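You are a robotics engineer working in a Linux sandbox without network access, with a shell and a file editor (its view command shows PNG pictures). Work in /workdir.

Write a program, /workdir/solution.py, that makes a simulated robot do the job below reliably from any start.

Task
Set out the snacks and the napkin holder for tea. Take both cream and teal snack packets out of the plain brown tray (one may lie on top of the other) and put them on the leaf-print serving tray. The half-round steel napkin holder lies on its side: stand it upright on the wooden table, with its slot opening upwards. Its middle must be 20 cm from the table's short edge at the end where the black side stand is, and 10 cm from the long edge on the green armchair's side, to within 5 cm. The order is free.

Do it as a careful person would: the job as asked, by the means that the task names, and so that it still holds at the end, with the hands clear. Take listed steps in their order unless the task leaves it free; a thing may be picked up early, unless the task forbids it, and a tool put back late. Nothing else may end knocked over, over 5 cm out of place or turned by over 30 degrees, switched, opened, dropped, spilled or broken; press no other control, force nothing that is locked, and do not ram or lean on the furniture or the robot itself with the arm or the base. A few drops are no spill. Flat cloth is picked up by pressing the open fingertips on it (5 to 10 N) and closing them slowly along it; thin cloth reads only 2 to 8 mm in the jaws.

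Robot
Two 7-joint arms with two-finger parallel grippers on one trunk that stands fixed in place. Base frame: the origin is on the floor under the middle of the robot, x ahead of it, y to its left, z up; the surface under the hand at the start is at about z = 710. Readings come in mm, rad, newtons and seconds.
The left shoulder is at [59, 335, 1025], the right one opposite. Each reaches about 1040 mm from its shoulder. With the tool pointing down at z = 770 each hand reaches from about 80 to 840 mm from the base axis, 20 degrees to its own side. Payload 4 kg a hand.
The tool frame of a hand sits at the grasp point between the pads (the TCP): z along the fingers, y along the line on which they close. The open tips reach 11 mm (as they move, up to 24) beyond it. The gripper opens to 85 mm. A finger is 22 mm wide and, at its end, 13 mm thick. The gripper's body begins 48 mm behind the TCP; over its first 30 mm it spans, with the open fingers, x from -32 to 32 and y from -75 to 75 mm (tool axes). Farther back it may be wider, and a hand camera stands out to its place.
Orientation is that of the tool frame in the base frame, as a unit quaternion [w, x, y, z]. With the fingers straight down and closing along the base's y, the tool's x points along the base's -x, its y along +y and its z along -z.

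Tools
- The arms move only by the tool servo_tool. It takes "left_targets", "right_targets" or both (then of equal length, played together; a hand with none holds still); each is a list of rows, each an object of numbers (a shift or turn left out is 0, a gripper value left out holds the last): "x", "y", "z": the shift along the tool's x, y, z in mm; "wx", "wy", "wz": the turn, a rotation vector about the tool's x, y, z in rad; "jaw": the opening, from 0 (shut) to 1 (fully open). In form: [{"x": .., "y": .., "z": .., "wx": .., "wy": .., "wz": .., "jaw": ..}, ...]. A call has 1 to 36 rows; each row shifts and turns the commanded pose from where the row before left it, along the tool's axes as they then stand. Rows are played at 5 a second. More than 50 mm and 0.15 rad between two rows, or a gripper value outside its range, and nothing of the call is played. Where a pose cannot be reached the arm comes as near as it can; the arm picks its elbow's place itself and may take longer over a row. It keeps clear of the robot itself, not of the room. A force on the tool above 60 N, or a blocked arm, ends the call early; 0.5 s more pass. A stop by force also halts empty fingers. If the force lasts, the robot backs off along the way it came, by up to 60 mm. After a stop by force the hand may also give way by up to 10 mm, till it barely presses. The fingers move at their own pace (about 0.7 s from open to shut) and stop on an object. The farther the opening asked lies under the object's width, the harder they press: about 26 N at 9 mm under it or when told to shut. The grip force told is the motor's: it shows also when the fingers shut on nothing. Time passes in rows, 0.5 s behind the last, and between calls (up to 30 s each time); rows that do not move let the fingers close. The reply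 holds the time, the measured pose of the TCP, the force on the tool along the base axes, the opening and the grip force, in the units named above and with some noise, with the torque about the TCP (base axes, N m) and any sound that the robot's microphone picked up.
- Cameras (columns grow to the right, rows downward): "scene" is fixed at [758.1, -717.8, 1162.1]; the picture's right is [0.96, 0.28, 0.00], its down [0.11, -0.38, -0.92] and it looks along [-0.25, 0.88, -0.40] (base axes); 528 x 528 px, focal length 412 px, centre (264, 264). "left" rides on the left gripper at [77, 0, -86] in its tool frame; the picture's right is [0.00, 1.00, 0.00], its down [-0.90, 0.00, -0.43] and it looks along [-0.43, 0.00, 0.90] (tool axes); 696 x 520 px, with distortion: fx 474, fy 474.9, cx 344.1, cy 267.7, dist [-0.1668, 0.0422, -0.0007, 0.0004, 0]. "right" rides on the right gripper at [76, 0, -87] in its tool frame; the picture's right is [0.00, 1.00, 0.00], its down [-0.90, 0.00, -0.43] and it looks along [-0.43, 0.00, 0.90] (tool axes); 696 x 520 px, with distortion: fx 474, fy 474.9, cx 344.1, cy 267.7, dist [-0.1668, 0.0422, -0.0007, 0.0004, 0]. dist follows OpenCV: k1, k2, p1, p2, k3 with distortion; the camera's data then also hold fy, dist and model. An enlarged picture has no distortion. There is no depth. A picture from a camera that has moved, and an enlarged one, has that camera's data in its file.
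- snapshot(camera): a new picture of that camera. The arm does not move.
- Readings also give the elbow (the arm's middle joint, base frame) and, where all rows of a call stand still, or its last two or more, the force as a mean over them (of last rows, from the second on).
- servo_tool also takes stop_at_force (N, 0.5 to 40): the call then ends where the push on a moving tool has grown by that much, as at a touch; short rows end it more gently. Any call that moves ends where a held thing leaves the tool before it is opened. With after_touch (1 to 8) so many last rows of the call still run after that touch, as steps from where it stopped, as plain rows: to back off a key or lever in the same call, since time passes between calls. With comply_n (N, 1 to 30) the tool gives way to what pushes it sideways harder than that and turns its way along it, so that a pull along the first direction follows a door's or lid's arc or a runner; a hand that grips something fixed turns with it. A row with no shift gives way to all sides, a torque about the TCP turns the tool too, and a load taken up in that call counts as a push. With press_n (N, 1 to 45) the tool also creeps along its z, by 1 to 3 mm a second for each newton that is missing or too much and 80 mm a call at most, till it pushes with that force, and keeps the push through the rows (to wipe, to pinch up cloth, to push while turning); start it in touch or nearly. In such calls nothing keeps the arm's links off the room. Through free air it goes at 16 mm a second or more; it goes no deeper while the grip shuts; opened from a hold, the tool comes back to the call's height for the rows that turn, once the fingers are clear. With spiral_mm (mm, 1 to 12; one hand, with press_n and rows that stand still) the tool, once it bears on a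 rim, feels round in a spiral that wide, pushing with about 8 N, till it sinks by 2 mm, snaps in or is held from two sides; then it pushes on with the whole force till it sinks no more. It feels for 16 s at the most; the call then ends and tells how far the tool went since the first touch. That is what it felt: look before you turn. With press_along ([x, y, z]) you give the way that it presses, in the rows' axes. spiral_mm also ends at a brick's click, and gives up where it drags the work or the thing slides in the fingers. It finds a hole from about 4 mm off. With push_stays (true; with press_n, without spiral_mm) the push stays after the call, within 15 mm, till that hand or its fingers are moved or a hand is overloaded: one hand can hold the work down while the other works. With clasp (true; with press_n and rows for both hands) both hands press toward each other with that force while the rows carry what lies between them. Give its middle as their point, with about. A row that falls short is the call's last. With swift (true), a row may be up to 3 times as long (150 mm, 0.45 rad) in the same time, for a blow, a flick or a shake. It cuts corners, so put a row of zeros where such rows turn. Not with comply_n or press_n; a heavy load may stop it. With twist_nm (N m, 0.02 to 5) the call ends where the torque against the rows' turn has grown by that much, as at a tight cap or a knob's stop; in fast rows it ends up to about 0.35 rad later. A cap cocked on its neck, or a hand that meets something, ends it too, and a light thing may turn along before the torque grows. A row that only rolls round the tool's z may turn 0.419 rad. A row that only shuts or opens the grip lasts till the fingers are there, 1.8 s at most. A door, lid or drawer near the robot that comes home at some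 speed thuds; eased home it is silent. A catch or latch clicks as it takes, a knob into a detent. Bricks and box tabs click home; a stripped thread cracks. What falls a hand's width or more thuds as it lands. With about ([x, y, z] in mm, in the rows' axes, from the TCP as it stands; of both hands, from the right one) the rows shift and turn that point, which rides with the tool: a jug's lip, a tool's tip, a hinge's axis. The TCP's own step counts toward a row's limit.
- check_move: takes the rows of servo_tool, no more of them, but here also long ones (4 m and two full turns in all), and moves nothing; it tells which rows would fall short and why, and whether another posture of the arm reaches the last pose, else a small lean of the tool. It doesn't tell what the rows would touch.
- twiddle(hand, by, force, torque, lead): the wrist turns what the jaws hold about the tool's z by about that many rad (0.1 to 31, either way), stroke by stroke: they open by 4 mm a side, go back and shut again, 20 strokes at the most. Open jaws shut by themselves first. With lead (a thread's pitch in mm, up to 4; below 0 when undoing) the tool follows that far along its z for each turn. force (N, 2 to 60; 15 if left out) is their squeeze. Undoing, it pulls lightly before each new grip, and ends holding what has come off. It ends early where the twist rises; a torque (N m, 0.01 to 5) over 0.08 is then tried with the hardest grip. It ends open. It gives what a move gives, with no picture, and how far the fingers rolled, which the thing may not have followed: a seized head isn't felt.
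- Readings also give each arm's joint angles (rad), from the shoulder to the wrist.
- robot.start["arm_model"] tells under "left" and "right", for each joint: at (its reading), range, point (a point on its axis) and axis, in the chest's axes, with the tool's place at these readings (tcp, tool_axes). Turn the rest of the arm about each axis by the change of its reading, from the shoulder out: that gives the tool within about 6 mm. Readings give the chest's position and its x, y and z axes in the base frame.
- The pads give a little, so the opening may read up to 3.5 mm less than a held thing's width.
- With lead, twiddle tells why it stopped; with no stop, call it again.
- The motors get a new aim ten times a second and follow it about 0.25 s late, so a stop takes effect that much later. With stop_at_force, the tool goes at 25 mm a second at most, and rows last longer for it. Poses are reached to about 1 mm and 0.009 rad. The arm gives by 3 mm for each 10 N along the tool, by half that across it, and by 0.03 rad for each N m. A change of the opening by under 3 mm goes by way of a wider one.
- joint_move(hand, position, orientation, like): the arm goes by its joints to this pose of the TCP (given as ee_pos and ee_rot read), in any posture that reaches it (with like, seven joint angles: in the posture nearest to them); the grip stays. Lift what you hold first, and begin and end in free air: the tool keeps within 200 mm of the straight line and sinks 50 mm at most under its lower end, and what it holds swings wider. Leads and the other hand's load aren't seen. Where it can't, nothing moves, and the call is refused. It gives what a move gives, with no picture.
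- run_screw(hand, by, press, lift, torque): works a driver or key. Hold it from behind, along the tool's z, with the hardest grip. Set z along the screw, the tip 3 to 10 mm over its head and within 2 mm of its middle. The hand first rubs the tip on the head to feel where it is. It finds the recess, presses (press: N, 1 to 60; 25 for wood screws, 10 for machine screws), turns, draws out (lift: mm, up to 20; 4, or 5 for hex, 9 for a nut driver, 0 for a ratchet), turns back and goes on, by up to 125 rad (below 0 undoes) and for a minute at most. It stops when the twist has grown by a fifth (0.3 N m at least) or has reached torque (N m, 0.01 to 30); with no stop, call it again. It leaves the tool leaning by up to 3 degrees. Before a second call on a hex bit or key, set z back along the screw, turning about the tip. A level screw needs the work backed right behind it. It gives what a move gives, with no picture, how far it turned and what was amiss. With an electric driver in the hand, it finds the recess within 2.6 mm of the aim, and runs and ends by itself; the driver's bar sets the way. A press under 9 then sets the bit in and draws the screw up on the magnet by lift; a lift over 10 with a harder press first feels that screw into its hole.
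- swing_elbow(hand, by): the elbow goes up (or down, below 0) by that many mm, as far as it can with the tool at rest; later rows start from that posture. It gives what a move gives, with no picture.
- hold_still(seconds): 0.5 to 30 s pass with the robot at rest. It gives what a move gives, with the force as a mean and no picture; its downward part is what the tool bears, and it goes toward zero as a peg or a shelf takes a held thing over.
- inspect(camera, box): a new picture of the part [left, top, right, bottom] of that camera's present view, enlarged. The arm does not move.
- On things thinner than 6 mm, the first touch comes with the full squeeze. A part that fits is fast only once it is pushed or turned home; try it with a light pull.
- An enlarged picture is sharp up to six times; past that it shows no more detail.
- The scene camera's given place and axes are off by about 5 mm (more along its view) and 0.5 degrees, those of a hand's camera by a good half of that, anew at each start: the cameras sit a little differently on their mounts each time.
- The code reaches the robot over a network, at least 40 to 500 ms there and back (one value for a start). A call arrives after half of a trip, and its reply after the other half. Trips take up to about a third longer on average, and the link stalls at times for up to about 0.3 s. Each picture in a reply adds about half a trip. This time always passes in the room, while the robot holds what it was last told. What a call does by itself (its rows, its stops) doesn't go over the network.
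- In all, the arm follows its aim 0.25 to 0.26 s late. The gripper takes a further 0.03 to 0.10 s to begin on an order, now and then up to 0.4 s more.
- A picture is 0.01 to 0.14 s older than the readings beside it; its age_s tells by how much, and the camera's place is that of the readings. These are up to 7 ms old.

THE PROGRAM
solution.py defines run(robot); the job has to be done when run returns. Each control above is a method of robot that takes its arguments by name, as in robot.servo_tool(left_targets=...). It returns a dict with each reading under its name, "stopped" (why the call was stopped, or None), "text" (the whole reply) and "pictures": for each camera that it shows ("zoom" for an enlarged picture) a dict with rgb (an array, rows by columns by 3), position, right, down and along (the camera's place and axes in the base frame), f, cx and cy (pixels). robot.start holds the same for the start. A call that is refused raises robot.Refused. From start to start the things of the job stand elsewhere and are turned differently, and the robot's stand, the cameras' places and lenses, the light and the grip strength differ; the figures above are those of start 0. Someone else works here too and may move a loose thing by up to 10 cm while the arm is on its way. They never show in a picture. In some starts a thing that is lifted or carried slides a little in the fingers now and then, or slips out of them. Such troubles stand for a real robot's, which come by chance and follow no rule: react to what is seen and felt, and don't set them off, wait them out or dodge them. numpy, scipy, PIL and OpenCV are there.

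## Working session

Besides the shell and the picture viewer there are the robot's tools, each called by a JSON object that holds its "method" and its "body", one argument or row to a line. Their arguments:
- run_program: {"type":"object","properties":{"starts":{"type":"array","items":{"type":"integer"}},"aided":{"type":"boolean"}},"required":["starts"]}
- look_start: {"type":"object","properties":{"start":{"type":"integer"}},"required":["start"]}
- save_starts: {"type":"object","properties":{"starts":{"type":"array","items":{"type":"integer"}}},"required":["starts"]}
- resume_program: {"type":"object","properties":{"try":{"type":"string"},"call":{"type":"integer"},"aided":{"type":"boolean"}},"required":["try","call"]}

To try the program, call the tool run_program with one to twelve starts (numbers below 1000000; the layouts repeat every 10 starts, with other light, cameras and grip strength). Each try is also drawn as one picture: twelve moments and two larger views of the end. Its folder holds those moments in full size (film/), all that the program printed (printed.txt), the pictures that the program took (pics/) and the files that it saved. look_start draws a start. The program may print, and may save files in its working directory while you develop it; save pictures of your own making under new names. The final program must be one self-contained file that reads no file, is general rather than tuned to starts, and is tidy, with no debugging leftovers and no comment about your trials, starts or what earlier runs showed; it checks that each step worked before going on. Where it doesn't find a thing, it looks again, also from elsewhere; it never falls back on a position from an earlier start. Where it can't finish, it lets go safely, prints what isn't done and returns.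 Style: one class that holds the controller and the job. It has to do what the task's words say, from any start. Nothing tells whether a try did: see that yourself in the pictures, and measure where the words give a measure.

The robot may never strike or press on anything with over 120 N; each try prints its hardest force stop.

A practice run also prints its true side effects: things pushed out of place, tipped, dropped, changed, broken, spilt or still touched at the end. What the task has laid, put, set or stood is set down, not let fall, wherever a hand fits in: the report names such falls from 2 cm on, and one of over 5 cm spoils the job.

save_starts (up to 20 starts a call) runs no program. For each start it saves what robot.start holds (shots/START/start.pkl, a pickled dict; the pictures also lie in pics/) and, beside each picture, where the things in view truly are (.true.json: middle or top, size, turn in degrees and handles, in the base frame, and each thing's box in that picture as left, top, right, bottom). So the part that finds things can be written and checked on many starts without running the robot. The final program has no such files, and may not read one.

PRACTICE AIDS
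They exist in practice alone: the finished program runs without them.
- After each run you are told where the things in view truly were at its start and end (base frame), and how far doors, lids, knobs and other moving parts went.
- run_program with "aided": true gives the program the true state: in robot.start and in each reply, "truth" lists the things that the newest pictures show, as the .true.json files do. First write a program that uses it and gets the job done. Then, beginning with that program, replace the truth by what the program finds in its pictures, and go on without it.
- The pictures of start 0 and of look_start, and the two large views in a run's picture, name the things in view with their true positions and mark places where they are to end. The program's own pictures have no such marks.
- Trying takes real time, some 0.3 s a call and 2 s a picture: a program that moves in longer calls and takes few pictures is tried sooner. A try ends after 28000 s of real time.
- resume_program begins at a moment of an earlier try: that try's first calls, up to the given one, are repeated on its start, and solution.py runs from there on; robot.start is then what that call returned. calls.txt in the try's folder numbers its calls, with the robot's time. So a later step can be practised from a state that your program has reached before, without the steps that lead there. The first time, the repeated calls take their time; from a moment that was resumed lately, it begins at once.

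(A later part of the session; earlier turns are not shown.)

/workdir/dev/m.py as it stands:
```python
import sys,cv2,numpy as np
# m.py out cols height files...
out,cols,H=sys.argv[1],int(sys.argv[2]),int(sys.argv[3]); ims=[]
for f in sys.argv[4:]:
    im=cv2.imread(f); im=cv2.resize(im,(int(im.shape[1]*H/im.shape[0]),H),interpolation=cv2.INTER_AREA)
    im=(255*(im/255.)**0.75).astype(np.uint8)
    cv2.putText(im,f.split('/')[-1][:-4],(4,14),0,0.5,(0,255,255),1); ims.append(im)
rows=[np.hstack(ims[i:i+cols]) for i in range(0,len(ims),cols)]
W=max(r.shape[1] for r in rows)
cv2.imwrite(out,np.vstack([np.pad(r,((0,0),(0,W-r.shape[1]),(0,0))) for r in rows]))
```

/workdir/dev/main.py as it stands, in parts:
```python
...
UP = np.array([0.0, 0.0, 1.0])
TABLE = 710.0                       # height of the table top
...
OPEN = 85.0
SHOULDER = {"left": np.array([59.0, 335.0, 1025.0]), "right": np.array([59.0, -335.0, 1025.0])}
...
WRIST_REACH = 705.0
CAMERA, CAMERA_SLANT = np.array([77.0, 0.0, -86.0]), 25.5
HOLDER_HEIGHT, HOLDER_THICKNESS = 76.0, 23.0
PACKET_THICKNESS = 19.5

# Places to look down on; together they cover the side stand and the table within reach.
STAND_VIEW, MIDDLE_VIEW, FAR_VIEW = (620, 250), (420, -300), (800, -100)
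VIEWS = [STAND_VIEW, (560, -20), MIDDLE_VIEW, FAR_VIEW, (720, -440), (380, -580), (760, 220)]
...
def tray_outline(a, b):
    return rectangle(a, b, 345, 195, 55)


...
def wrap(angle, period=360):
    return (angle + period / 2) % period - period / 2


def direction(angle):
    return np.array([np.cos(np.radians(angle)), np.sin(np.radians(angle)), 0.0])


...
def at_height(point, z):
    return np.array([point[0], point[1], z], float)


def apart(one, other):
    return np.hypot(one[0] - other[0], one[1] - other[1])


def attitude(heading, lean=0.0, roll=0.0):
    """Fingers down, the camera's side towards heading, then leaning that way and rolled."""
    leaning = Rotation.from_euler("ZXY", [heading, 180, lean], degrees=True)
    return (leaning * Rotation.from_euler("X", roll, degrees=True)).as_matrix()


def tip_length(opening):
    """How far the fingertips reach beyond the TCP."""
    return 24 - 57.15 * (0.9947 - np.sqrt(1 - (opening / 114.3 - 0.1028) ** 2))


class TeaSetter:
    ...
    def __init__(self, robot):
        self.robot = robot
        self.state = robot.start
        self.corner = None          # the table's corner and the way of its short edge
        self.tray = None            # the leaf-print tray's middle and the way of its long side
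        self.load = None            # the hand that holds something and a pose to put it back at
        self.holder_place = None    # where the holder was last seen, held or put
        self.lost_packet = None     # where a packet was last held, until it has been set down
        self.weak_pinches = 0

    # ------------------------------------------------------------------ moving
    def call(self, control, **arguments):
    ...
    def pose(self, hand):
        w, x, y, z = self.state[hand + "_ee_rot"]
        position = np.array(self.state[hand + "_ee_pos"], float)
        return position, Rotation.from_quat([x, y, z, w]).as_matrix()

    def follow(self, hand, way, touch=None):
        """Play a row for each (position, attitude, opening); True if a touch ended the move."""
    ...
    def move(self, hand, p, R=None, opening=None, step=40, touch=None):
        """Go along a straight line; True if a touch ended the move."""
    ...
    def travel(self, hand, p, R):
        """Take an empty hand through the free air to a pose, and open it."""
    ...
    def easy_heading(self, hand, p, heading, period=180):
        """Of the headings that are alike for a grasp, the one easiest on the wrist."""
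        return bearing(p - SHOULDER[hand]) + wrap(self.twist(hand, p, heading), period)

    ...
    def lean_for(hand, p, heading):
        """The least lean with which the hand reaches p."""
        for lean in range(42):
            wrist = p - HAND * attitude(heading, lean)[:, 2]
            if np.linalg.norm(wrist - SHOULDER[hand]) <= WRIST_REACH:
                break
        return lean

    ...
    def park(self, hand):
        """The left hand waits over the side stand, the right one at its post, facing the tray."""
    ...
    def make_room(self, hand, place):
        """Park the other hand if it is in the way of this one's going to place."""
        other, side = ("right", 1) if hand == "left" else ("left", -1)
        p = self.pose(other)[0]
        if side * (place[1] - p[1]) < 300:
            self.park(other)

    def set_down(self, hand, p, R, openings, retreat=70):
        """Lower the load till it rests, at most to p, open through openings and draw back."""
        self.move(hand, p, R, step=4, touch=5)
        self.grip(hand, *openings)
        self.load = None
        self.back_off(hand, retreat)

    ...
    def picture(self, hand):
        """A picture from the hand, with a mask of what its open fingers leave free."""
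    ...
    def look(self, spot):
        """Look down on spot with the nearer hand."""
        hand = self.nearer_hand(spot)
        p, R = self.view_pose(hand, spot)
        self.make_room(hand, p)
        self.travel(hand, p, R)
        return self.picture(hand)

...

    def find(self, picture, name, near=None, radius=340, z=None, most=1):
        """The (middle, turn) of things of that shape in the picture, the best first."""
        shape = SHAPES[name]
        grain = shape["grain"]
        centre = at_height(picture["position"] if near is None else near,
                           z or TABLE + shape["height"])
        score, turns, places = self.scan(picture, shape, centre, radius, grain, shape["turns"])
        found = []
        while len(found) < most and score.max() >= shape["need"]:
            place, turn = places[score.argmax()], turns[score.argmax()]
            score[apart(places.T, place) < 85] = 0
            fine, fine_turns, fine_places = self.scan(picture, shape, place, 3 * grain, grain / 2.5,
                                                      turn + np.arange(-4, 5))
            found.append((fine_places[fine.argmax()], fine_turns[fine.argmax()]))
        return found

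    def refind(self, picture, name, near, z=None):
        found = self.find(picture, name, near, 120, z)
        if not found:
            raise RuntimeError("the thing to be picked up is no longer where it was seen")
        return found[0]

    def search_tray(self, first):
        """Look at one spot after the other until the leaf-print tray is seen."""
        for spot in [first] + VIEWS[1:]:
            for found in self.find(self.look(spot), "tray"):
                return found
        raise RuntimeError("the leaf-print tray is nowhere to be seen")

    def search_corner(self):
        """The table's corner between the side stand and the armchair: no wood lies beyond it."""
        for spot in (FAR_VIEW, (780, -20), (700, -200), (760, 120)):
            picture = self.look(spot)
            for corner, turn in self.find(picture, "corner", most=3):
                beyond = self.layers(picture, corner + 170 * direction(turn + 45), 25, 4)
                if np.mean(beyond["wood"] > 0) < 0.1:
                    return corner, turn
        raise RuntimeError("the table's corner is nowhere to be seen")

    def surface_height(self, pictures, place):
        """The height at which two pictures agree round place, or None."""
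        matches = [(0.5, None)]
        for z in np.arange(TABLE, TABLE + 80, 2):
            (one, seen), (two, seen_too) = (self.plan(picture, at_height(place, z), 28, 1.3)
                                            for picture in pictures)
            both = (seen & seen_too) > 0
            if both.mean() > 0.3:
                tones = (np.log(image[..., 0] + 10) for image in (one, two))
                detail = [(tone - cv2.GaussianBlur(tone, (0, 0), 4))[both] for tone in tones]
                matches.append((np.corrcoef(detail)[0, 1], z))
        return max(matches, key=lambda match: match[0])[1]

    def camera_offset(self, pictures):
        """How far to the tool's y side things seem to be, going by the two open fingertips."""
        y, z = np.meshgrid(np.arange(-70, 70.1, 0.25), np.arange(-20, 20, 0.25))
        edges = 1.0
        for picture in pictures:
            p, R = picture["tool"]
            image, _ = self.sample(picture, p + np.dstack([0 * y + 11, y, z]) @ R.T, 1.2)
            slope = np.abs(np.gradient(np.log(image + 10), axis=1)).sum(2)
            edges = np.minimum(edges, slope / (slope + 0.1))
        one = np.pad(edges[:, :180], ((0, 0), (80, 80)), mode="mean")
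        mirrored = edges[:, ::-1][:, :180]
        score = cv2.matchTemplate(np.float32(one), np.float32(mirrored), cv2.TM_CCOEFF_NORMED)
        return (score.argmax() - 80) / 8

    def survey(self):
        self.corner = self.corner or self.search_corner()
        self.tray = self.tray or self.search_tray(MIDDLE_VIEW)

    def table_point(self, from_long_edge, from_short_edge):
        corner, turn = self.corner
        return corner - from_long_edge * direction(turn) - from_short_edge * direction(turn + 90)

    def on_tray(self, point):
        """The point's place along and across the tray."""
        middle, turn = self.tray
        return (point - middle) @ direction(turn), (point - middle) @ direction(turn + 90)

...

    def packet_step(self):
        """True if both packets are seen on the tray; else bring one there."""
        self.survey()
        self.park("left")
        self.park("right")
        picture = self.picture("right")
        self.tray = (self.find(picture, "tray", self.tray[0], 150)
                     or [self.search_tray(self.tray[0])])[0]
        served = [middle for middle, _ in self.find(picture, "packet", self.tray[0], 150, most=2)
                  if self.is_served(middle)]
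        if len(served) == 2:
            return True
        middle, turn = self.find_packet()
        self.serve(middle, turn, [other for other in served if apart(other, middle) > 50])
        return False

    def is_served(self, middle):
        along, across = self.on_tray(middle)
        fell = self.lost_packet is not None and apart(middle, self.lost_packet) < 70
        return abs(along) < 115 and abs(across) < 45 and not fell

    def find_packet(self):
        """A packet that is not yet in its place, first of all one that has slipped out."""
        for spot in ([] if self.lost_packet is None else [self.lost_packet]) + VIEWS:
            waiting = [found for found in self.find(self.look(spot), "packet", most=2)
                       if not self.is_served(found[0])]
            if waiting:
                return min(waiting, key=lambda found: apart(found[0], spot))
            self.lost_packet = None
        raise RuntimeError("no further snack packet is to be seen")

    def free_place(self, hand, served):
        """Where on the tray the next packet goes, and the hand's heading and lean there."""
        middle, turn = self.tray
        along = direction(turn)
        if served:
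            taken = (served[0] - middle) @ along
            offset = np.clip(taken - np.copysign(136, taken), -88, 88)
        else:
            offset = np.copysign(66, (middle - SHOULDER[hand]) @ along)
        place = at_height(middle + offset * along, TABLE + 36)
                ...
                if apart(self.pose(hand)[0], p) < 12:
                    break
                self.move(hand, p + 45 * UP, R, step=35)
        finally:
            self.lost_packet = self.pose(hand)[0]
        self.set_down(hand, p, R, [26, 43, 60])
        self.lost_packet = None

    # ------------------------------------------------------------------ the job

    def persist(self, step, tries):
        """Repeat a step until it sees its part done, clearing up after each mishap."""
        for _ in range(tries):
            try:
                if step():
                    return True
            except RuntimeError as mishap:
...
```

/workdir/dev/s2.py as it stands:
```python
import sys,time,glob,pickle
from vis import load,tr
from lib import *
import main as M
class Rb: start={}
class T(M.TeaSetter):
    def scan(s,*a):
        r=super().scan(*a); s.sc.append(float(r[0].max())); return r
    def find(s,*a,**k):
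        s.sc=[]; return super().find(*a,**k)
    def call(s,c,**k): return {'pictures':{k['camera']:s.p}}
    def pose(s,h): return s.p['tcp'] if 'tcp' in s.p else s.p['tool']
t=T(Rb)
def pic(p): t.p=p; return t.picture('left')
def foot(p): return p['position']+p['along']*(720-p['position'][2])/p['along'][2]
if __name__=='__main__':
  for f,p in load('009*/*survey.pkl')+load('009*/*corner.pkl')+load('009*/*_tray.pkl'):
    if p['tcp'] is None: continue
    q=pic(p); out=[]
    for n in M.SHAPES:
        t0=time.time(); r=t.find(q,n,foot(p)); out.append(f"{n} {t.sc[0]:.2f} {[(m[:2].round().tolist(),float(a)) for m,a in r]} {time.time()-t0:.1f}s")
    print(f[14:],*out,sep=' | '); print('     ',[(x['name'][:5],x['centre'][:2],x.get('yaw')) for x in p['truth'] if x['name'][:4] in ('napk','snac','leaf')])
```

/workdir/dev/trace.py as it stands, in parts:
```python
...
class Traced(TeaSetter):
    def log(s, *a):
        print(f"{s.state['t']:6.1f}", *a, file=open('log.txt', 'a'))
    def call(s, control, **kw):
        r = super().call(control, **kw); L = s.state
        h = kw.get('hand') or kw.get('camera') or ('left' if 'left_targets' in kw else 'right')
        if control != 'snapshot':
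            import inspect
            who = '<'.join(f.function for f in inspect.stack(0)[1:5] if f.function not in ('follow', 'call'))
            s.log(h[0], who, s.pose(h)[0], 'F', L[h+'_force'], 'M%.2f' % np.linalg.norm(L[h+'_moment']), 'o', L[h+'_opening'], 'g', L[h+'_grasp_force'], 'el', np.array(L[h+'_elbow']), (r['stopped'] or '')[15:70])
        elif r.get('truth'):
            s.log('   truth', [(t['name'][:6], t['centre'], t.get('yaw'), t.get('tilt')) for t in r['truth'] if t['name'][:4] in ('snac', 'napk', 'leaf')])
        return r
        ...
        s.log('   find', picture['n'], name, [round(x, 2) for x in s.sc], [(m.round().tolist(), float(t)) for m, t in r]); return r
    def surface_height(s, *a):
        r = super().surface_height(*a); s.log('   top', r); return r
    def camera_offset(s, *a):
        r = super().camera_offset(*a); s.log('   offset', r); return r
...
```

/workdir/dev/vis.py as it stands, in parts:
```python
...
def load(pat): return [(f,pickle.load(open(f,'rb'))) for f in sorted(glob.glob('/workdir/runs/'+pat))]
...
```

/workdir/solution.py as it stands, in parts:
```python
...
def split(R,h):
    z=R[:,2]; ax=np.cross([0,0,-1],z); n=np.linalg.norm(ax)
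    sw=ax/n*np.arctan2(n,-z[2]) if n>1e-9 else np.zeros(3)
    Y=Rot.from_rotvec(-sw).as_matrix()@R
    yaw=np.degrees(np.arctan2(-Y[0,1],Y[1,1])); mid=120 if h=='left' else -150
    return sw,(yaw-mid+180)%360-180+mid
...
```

```bash
cd /workdir/runs; for i in 24 30 25 31 26 32 27 33 28 34 29 35; do cat 014_start$i/log.txt; done
```

```text
VAR 24 ('L', 85, 6, None, 8)
  pick [661 178 742] [-4 -4] tips739 F1.9 | 4.1s Fz0.7 M0.01 o8 g5.7 | lift o7 g3.8 [722, 790] 3.4 3.6 put721 [[1, 6, 723]] 
  pick [661 177 722] [-4  4] tips718 F2.9 | 4.0s Fz6.1 M0.05 o7 g8.3 | lift o7 g5.7 [723, 784] 5.0 5.3 put721 [[5, -4, 720]] 
  again [625 -14 720] [2 5] tips714 F0.3 | 3.7s Fz0.3 M0.03 o8 g5.0 | lift o7 g4.5 [723, 791] 4.4 put722 [[-9, -6, 721]] 
VAR 30 ('L', 85, 6, None, 8)
  pick [661 178 742] [-4 -2] tips736 F2.0 | 3.6s Fz2.0 M0.03 o9 g6.0 | lift o6 g12.0 [723, 787] 11.8 11.7 [STOP nd): the force on the tool changed ] put728 [[-3, 2, 729]] 
  pick [660 176 723] [5 5] tips719 F2.4 | 3.6s Fz4.9 M0.09 o10 g8.0 | lift o6 g15.2 [729, 781] 15.2 15.1 put723 [[11, -11, 720]] 
  again [630 -20 719] [-2 -4] tips714 F0.7 | 3.5s Fz0.8 M0.03 o8 g5.5 | lift o7 g5.6 [729, 791] 4.7 put722 [[-1, -1, 723]] 
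VAR 25 ('L', 85, 6, None, 0)
  pick [611 178 742] [ 2 -3] tips737 F1.0 | 8.9s Fz2.8 M0.03 o7 g8.3 | lift o6 g5.4 [723, 789] 7.0 6.9 put723 [[4, 2, 722]] 
  pick [611 176 723] [ 2 -3] tips718 F3.3 | 9.0s Fz4.5 M0.02 o8 g7.1 | lift o7 g6.4 [722, 785] 5.4 5.8 put722 [[-1, 2, 720]] 
  again [619  -8 720] [-5  2] tips715 F0.1 | 8.4s Fz1.5 M0.04 o6 g7.5 | lift o6 g7.0 [722, 791] 7.4 put721 [[6, -1, 722]] 
VAR 31 ('L', 85, 6, None, 0)
  pick [611 178 742] [2 5] tips736 F1.5 | 8.9s Fz1.5 M0.03 o9 g6.7 | lift o8 g6.0 [722, 786] 5.8 5.2 put723 [[0, -4, 722]] 
  pick [611 177 722] [-5 -2] tips718 F3.4 | 4.6s Fz3.9 M0.03 o6 g15.1 | lift o5 g14.0 [722, 783] 13.9 14.2 put722 [[-8, 3, 720]] 
  again [612  -7 720] [-3 -6] tips715 F0.0 | 8.5s Fz0.9 M0.02 o6 g4.7 | lift o6 g4.3 [722, 788] 4.3 put723 [[-9, 8, 721]] 
VAR 26 ('X', 66, 6, None, 8)
  pick [661 228 742] [ 3 -2] tips738 F1.5 | 3.2s Fz2.1 M0.03 o9 g5.5 | lift o9 g4.9 [722, 792] 4.3 4.1 put721 [[-5, -6, 721]] 
  pick [661 227 722] [-5  4] tips719 F2.3 | 3.2s Fz5.5 M0.05 o8 g10.0 | lift o7 g7.6 [721, 785] 7.6 7.3 put722 [[2, 4, 719]] 
  again [622  -6 719] [3 4] tips714 F0.0 | 2.9s Fz0.3 M0.03 o7 g5.5 | lift o7 g5.9 [721, 794] 4.9 put723 [[-4, 6, 722]] 
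VAR 32 ('X', 66, 6, None, 8)
  pick [611 228 742] [ 4 -4] tips738 F1.2 | 3.0s Fz1.0 M0.05 o8 g8.1 | lift o7 g6.4 [722, 792] 4.4 3.8 put722 [[-4, 6, 721]] 
  pick [611 226 722] [-5 -6] tips718 F3.6 | 3.2s Fz4.9 M0.09 o9 g8.1 | lift o9 g4.4 [721, 787] 2.9 3.7 put721 [[9, 1, 719]] 
  again [629  -9 719] [5 5] tips716 F-0.1 | 3.1s Fz0.6 M0.03 o8 g6.0 | lift o7 g5.8 [721, 788] 6.1 put722 [[-5, -5, 722]] 
VAR 27 ('X', 66, 6, None, 0)
  pick [661 178 742] [-3  2] tips736 F1.6 | 8.1s Fz2.5 M0.03 o6 g15.4 | lift o5 g15.2 [722, 787] 15.2 15.1 put722 [[5, 1, 721]] 
  pick [661 177 722] [ 6 -5] tips717 F4.5 | 8.4s Fz7.9 M0.06 o6 g15.3 | lift o6 g13.4 [721, 785] 13.5 13.9 put723 [[-6, 15, 721]] 
  again [614   5 721] [ 3 -3] tips716 F0.0 | 7.8s Fz2.6 M0.04 o6 g9.4 | lift o6 g9.7 [721, 789] 9.5 put722 [[-4, 10, 722]] 
VAR 33 ('X', 66, 6, None, 0)
  pick [661 178 742] [ 4 -6] tips736 F3.1 | 8.6s Fz3.4 M0.03 o8 g5.4 | lift o7 g4.0 [722, 787] 3.9 3.4 put725 [[-5, -1, 724]] 
  pick [661 176 722] [-4 -3] tips718 F3.6 | 7.8s Fz9.0 M0.04 o7 g8.1 | lift o7 g7.2 [724, 782] 7.4 6.9 put723 [[9, -20, 725]] 
  again [629 -29 724] [4 3] tips725 F7.9 | 7.7s Fz7.5 M0.14 o6 g7.5 | lift o6 g5.3 [724, 784] 5.0 put721 [[3, 3, 721]] 
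VAR 28 ('L', 85, 0, 3, 4)
  pick [611 228 742] [6 5] tips739 F1.4 | 8.9s Fz0.4 M0.02 o9 g4.9 | lift o9 g4.5 [722, 787] 4.0 4.2 put718 [[-21, -3, 720]] 
  pick [611 227 722] [ 2 -3] tips720 F1.6 | 8.7s Fz1.8 M0.04 o9 g4.2 | lift o9 g4.1 [720, 790] 4.5 12.3 put723 [[4, 5, 722]] 
  again [624  -5 722] [-6  4] tips712 F3.0 | 4.8s Fz4.4 M0.06 o6 g11.9 | lift o5 g11.3 [720, 795] 11.2 put722 [[10, -1, 724]] 
VAR 34 ('L', 85, 0, 3, 4)
  pick [661 178 742] [-5 -3] tips737 F2.3 | 4.2s Fz2.7 M0.03 o6 g16.7 | lift o5 g15.7 [722, 786] 16.0 16.4 put724 [[6, 5, 724]] 
  pick [661 177 722] [-4  5] tips721 F0.9 | 3.5s Fz1.1 M0.03 o5 g18.7 | lift o5 g18.6 [724, 790] 18.5 18.9 put720 [[-2, -8, 724]] 
  again [618 -18 724] [-6  4] tips715 F-0.4 | 8.6s Fz0.2 M0.03 o4 g12.9 | lift o4 g13.0 [724, 795] 13.5 put722 [[3, -4, 726]] 
VAR 29 ('X', 70, 0, 3, 4)
  pick [611 228 742] [ 4 -4] tips739 F1.4 | 3.1s Fz0.2 M0.02 o8 g9.6 | lift o6 g8.4 [722, 789] 8.1 7.9 put721 [[-4, -14, 723]] 
  pick [612 226 722] [ 3 -2] tips721 F2.7 | 3.3s Fz2.1 M0.04 o8 g10.3 | lift o7 g9.7 [723, 787] 8.9 7.6 put722 [[-5, -1, 720]] 
  again [615 -11 720] [-4 -2] tips711 F0.2 | 3.4s Fz0.3 M0.04 o7 g11.0 | lift o7 g10.5 [723, 799] 9.8 put722 [[8, -11, 723]] 
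VAR 35 ('X', 70, 0, 3, 4)
  pick [611 178 742] [-4 -6] tips738 F1.0 | 3.6s Fz0.7 M0.04 o4 g23.5 | lift o4 g23.2 [722, 793] 22.7 22.7 put721 [[7, -8, 723]] 
  pick [611 177 722] [-2  2] tips722 F1.9 | 3.5s Fz2.6 M0.01 o6 g15.9 | lift o6 g15.6 [722, 787] 15.4 15.8 put721 [[2, -13, 720]] 
  again [622 -23 720] [-6 -5] tips712 F2.5 | 3.7s Fz2.1 M0.03 o6 g23.5 | lift o6 g19.0 [722, 791] 18.8 put721 [[-1, -1, 722]] 
```

```bash
cd /workdir/dev; ls ../runs/014_start24 | tr '\n' ' '; python m.py v.png 4 300 $(for i in 24 30 25 31 26 32 27 33 28 34 29 35; do ls ../runs/014_start$i/x*near.png | tail -1; done)
```

```text
calls.txt film film.png log.txt pics printed.txt solution.py x01_near.pkl x01_near.png x02_held.pkl x02_held.png x03_put.pkl x03_put.png x04_near.pkl x04_near.png x05_held.pkl x05_held.png x06_put.pkl x06_put.png x07_near.pkl x07_near.png x08_near.pkl x08_near.png x09_held.pkl x09_held.png x10_put.pkl x10_put.png 
```

View /workdir/dev/v.png

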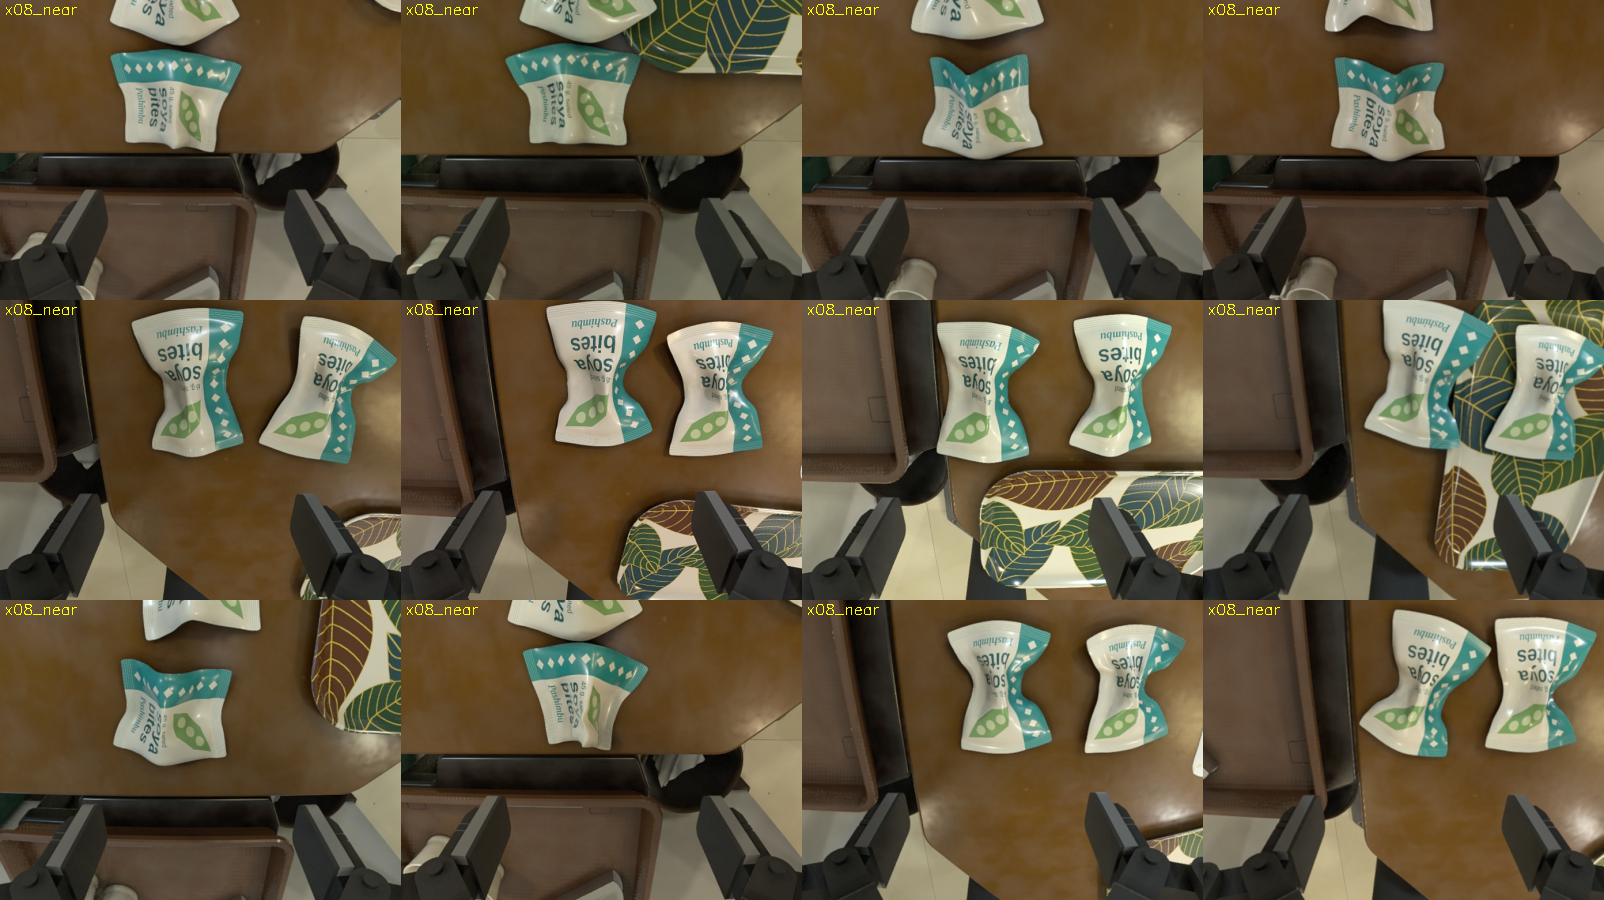

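```bash
cd /workdir && grep -v truth runs/013_start3/log.txt | grep -n "measure_packet" | head -12 | cut -c1-80; grep -v truth runs/013_start3/log.txt | grep -B6 -A12 "measure_packet" | sed -n 52,72p | cut -c1-150; cd dev; python m.py v.png 3 390 ../runs/013_start3/x{19,21,22,12,18,11}.png
```

```text
38: 101.3 l travel<measure_packet<pinch<serve [699. 187. 900.] F [0.1, -0.1, 0.2
40: 103.7 l move<measure_packet<pinch [630. 191. 850.] F [-1.4, 0.3, 0.6] M0.01 
61: 147.0 l travel<measure_packet<pinch<serve [691. 177. 899.] F [-0.2, 0.0, -0.
63: 149.0 l move<measure_packet<pinch [637. 172. 852.] F [-0.2, 1.3, 0.0] M0.02 
240: 479.8 r travel<measure_packet<pinch<serve [676. -92. 900.] F [0.4, 0.4, -0.
242: 482.1 r move<measure_packet<pinch [ 618. -169.  851.] F [-0.4, -0.5, -0.4] 
 479.8    find 91 packet [0.86, 0.84] [([616.0, -143.0, 735.0], 91.0)]
 482.1 r move<measure_packet<pinch [ 618. -169.  851.] F [-0.4, -0.5, -0.4] M0.03 o 85.3 g 0.1 el [ 358. -251. 1313.] 
 482.1    top 730.0
 482.1    find 92 packet [1.0, 0.99] [([612.0, -139.0, 730.0], 84.0)]
 484.9 r move<pinch<serve [ 612. -138.  762.] F [0.6, -0.1, 0.4] M0.06 o 85.3 g 0.1 el [ 383. -222. 1268.] 
 487.7 r move<pinch<serve [ 613. -140.  728.] F [0.1, -0.5, 2.0] M0.03 o 85.3 g 0.0 el [ 396. -216. 1254.] 
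 491.4 r pinch<serve<packet_step [ 613. -140.  741.] F [-0.4, -2.0, 2.9] M0.03 o 14.3 g 0.7 el [ 391. -217. 1257.] 
 492.9 r move<pinch<serve [ 613. -140.  772.] F [-1.1, 0.1, -0.2] M0.01 o 14.3 g 0.9 el [ 378. -220. 1274.] 
 495.1 r move<serve<packet_step [ 472. -140.  790.] F [-0.9, -0.3, -1.1] M0.03 o 14.3 g 0.6 el [ 308. -227. 1351.] 
 498.5 r move<set_down<serve [ 474. -138.  749.] F [-0.7, 0.4, 3.6] M0.06 o 14.3 g 1.0 el [ 328. -215. 1327.] 
 500.5 r grip<set_down<serve [ 474. -138.  747.] F [-0.1, 1.0, -0.7] M0.01 o 60.1 g 0.1 el [ 331. -213. 1326.] 
 502.3 r move<back_off<set_down [ 475. -137.  818.] F [-1.6, -0.6, 0.2] M0.02 o 60.1 g 0.1 el [ 292. -232. 1363.] 
 504.6 l travel<park<packet_step<persist [ 588.  255. 1089.] F [-0.2, -1.0, 0.3] M0.02 o 85.2 g 0.0 el [ 156.  325. 1435.] 
 506.0 r move<travel<park [ 475. -136.  880.] F [0.8, -0.3, 0.0] M0.00 o 60.1 g 0.0 el [ 254. -248. 1387.] 
```

View /workdir/dev/v.png

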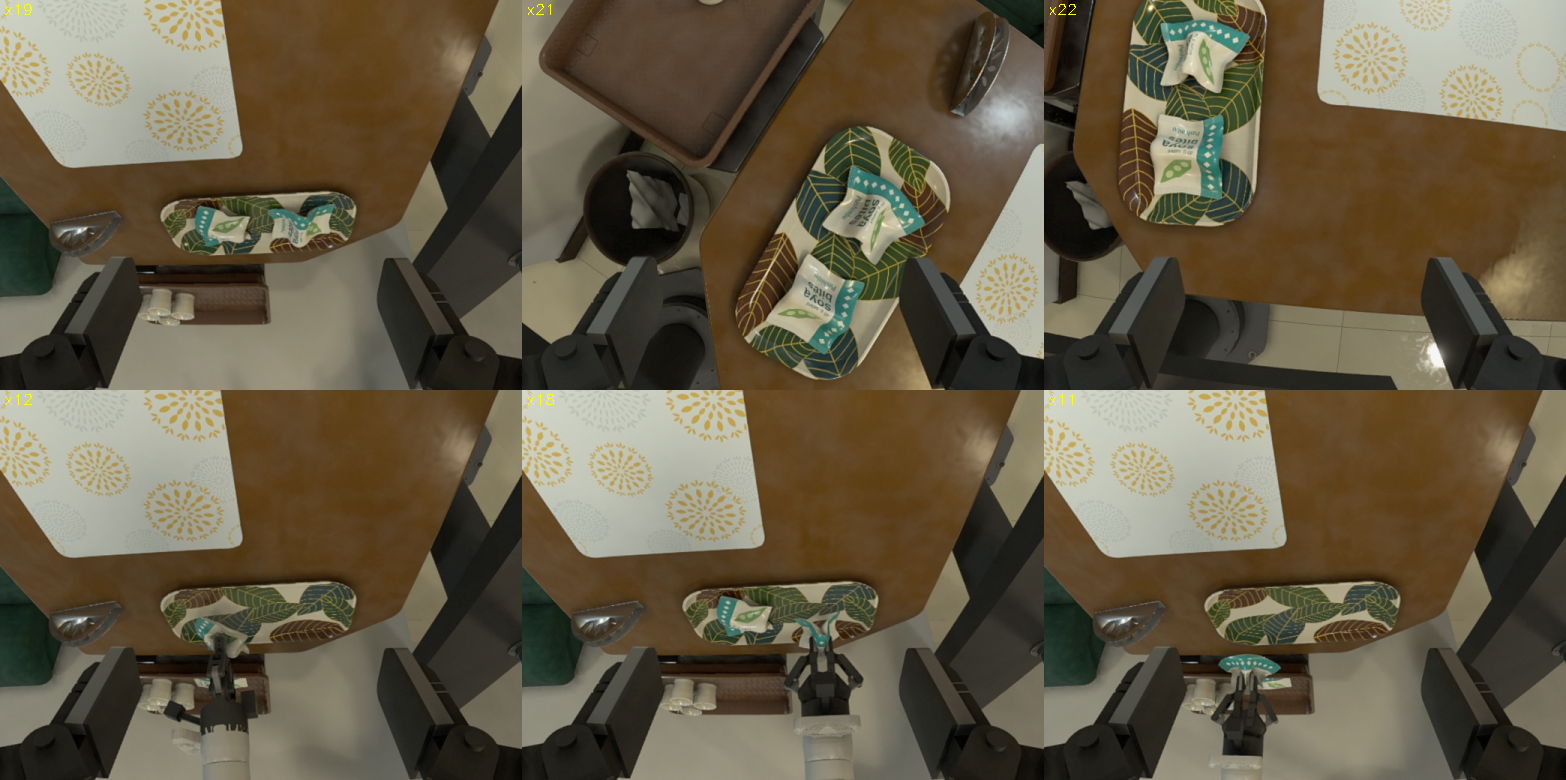

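```bash
cd /workdir/dev && python - <<'E'
s=open('main.py').read()
a=s.index('    def packet_step(self):'); b=s.index('    # ------------------------------------------------------------------ the job')
new='''    def packet_step(self):
        """True if both packets are seen on the tray; else bring one there."""
        self.survey()
        self.tray, picture = self.search_tray(self.tray[0])
        served = [found for found in self.find(picture, "packet", self.tray[0], 170, most=2)
                  if self.is_served(found[0])]
        if len(served) == 2:
            return True
        others = [middle for middle, _ in served]
        waiting = self.find_packet(others)
        if waiting:
            self.serve(*waiting, others)
        elif served:
            self.serve(*served[0], [])      # the missing one may lie beneath it
        else:
            raise RuntimeError("no snack packet is to be seen")
        return False

    def is_served(self, middle):
        along, across = self.on_tray(middle)
        fell = self.lost_packet is not None and apart(middle, self.lost_packet) < 70
        return abs(along) < 115 and abs(across) < 45 and not fell

    def find_packet(self, served):
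        """A packet that is not yet in its place, first of all one that has slipped out."""
        for spot in ([] if self.lost_packet is None else [self.lost_packet]) + VIEWS:
            waiting = [found for found in self.find(self.look(spot), "packet", most=3)
                       if all(apart(found[0], other) > 60 for other in served)]
            if waiting:
                return min(waiting, key=lambda found: apart(found[0], spot))
        return None

    def free_place(self, hand, taken):
        """Where on the tray the next packet goes, and the hand's heading and lean there."""
        middle, turn = self.tray
        along = direction(turn)
        if taken:
            offset = (taken[0] - middle) @ along
            offset = np.clip(offset - np.copysign(130, offset), -85, 85)
        else:
            offset = np.copysign(62, (middle - SHOULDER[hand]) @ along)
        place = at_height(middle + offset * along, TABLE + 36)
        heading = self.easy_heading(hand, place, turn, 90)
        return place, heading, self.lean_for(hand, place, heading)

    def aim_at_packet(self, hand, middle, turn):
        """The packet's middle and turn, seen from straight above and checked from close by."""
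        for _ in range(3):
            heading = self.easy_heading(hand, middle, turn + 90)
            R = attitude(heading, max(self.lean_for(hand, middle + 60 * UP, heading), 14))
            self.travel(hand, at_height(middle, TABLE + 310) - R @ CAMERA, R)
            middle, turn = self.refind(self.picture(hand), "packet", middle)
            self.move(hand, at_height(middle, TABLE + 215) - R @ CAMERA)
            aim, (middle, turn) = middle, self.refind(self.picture(hand), "packet", middle)
            if apart(aim, middle) < 20:
                break
        return middle, turn

    def pinch_line(self, middle, turn):
        """The way the fingers close: along the packet, but never across a tray's rim."""
        beyond_table = (middle - self.corner[0]) @ direction(self.corner[1] + 90)
        along, across = self.on_tray(middle)
        if -35 < beyond_table < 90:
            return self.corner[1]
        if abs(tray_outline(along, across) + 10) < 50:
            return self.tray[1] + (90 if abs(along) - abs(across) > 75 else 0)
        return turn

    def pinch(self, hand, middle, turn, lean):
        """Press the open fingertips into the packet's top, gather a fold and lift it a little."""
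        self.make_room(hand, middle)
        middle, turn = self.aim_at_packet(hand, middle, turn)
        line = self.pinch_line(middle, turn)
        width = OPEN if abs(wrap(line - turn, 180)) < 45 else 66
        heading = self.easy_heading(hand, middle, line + 90)
        lean = max(lean, self.lean_for(hand, middle, heading))
        R = attitude(heading, lean)
        lowest = at_height(middle, TABLE + 4) - tip_length(width) * R[:, 2]
        self.move(hand, lowest + 70 * UP, R, opening=width, step=25)
        self.move(hand, lowest, R, step=3, touch=1.5)
        self.call("servo_tool", **{hand + "_targets": [{"z": 0.0}] * 6}, press_n=2.5)
        tips = self.pose(hand)[0] + tip_length(width) * R[:, 2]
        self.follow(hand, [(tips - tip_length(opening) * R[:, 2], R, opening)
                           for opening in np.linspace(width - 7, PINCHED, 10)])
        p = self.pose(hand)[0]
        self.load = (hand, p + 4 * UP, R)
        self.move(hand, p + 32 * UP, step=11)
        weight = -self.call("hold_still", seconds=1.0)[hand + "_force"][2]
        if self.state[hand + "_grasp_force"] < 1.5 or weight > 2:
            self.set_down(hand, p + 4 * UP, R, RELEASE)
            raise RuntimeError("the pinch does not hold just one snack packet firmly")
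        return lean

    def serve(self, middle, turn, served):
        """Bring one packet to the tray, keeping it low."""
        hand = "right" if apart(middle, SHOULDER["right"]) < WRIST_REACH - 30 else "left"
        taken = served or ([middle] if tray_outline(*self.on_tray(middle)) < 0 else [])
        self.park("right" if hand == "left" else "left")
        held_lean = self.pinch(hand, middle, turn, min(self.free_place(hand, taken)[2], 20))
        try:
            here = self.pose(hand)[0]
            over_table = self.table_point(0, 70)[1]
            if here[1] > over_table:
                self.move(hand, at_height(here, max(here[2], TABLE + 102)), step=15)
                self.move(hand, np.array([here[0], over_table, TABLE + 102]), step=35)
            for _ in range(3):
                if hand == "left":
                    self.track_tray(taken)
                place, heading, lean = self.free_place(hand, taken)
                R = attitude(heading, max(lean, held_lean))
                p = at_height(place, TABLE + 12 + 0.2 * lean) - tip_length(PINCHED) * R[:, 2]
                if apart(self.pose(hand)[0], p) < 12:
                    break
                self.move(hand, p + 45 * UP, R, step=35)
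        finally:
            self.lost_packet = self.pose(hand)[0]
        self.set_down(hand, p, R, RELEASE)
        self.lost_packet = None

    def track_tray(self, taken):
        """Follow the tray from the watch post, should it have been moved with what lies on it."""
        for middle, turn in self.find(self.picture("right"), "tray", self.tray[0], 130):
            if apart(middle, self.tray[0]) > 15:
                taken[:] = [place + middle - self.tray[0] for place in taken]
                self.tray = middle, turn

'''
s=s[:a]+new+s[b:]
a=s.index('    def surface_height'); b=s.index('    def camera_offset')
s=s[:a]+s[b:]
s=s.replace('''            for found in self.find(self.look(spot), "tray"):
                return found
''','''            picture = self.look(spot)
            for found in self.find(picture, "tray"):
                return found, picture
''')
s=s.replace('self.tray or self.search_tray(MIDDLE_VIEW)','self.tray or self.search_tray(MIDDLE_VIEW)[0]')
s=s.replace('PACKET_THICKNESS = 19.5\n','PINCHED, RELEASE = 6.0, (24, 42, 60)   # openings that hold a packet\'s fold and let it go\n')
s=s.replace('        self.weak_pinches = 0\n','')
s=s.replace('''def find(self, picture, name, near=None, radius=340, z=None, most=1):''','''def find(self, picture, name, near=None, radius=340, most=1):''')
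s=s.replace('''        centre = at_height(picture["position"] if near is None else near,
                           z or TABLE + shape["height"])''','''        centre = at_height(picture["position"] if near is None else near, TABLE + shape["height"])''')
s=s.replace('''    def refind(self, picture, name, near, z=None):
        found = self.find(picture, name, near, 120, z)''','''    def refind(self, picture, name, near):
        found = self.find(picture, name, near, 120)''')
open('main.py','w').write(s)
t=open('trace.py').read()
t=t.replace('''    def surface_height(s, *a):
        r = super().surface_height(*a); s.log('   top', r); return r
''','')
t=t.replace("s.log('   truth', [(t['name'][:6], t['centre'], t.get('yaw'), t.get('tilt'))","s.log('   truth', [(t['name'][:4], *map(int, t['centre']), t.get('yaw'))")
t=t.replace("s.log(h[0], who,","s.log(h[0], who if control != 'hold_still' else 'still ' + str(L['left_force']),")
open('trace.py','w').write(t)
E
cat > ponly.py <<'E'
def run(robot):
    t = Traced(robot); print(t.persist(t.packet_step, 6))
E
cat main.py trace.py ponly.py > ../solution.py; python -c "import main"; cat > s3.py <<'E'
from s2 import *
for f in sys.argv[2:]:
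    p=pickle.load(open(f,'rb')); q=pic(p)
    for n in sys.argv[1].split(','):
        r=t.find(q,n,foot(p),most=3); print(f[-26:],n,np.round(t.sc,2).tolist(),[(m[:2].round().tolist(),float(a)) for m,a in r])
E
python s3.py tray,packet ../runs/013_start3/x{21,22}.pkl; python s3.py packet ../runs/014_start*/x08_near.pkl
```

```text
../runs/013_start3/x21.pkl tray [1.04, 1.16] [([546.0, -134.0], 3.0)]
../runs/013_start3/x21.pkl packet [0.96, 0.97, 0.92] [([480.0, -136.0], 2.0), ([612.0, -135.0], 88.0)]
../runs/013_start3/x22.pkl tray [1.0, 1.14] [([544.0, -133.0], 3.0)]
../runs/013_start3/x22.pkl packet [1.01, 1.07, 0.86] [([473.0, -142.0], 4.0), ([607.0, -148.0], 86.0)]
s/014_start24/x08_near.pkl packet [1.04, 1.11] [([622.0, -18.0], -4.0)]
s/014_start25/x08_near.pkl packet [0.83, 0.85] [([618.0, -13.0], -1.0)]
s/014_start26/x08_near.pkl packet [0.95, 0.93, 0.84] [([621.0, -128.0], 349.0), ([626.0, 1.0], 1.0)]
s/014_start27/x08_near.pkl packet [0.8, 0.76, 0.77] [([620.0, 10.0], -3.0), ([628.0, -116.0], 1.0)]
s/014_start28/x08_near.pkl packet [0.91, 0.94] [([621.0, -7.0], 353.0)]
s/014_start29/x08_near.pkl packet [0.7, 0.76, 0.72] [([619.0, -133.0], 4.0), ([617.0, -5.0], 4.0)]
s/014_start30/x08_near.pkl packet [1.1, 1.11] [([625.0, -23.0], -1.0)]
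s/014_start31/x08_near.pkl packet [0.89, 0.9] [([607.0, -10.0], -3.0)]
s/014_start32/x08_near.pkl packet [0.96, 0.95, 0.73] [([623.0, -115.0], 10.0), ([633.0, -5.0], -2.0)]
s/014_start33/x08_near.pkl packet [0.88, 0.89, 0.77] [([632.0, -24.0], 347.0), ([614.0, -146.0], -3.0)]
s/014_start34/x08_near.pkl packet [0.9, 0.93] [([621.0, -22.0], 354.0)]
s/014_start35/x08_near.pkl packet [0.91, 0.93, 0.81] [([627.0, -137.0], 1.0), ([625.0, -22.0], 341.0)]
```

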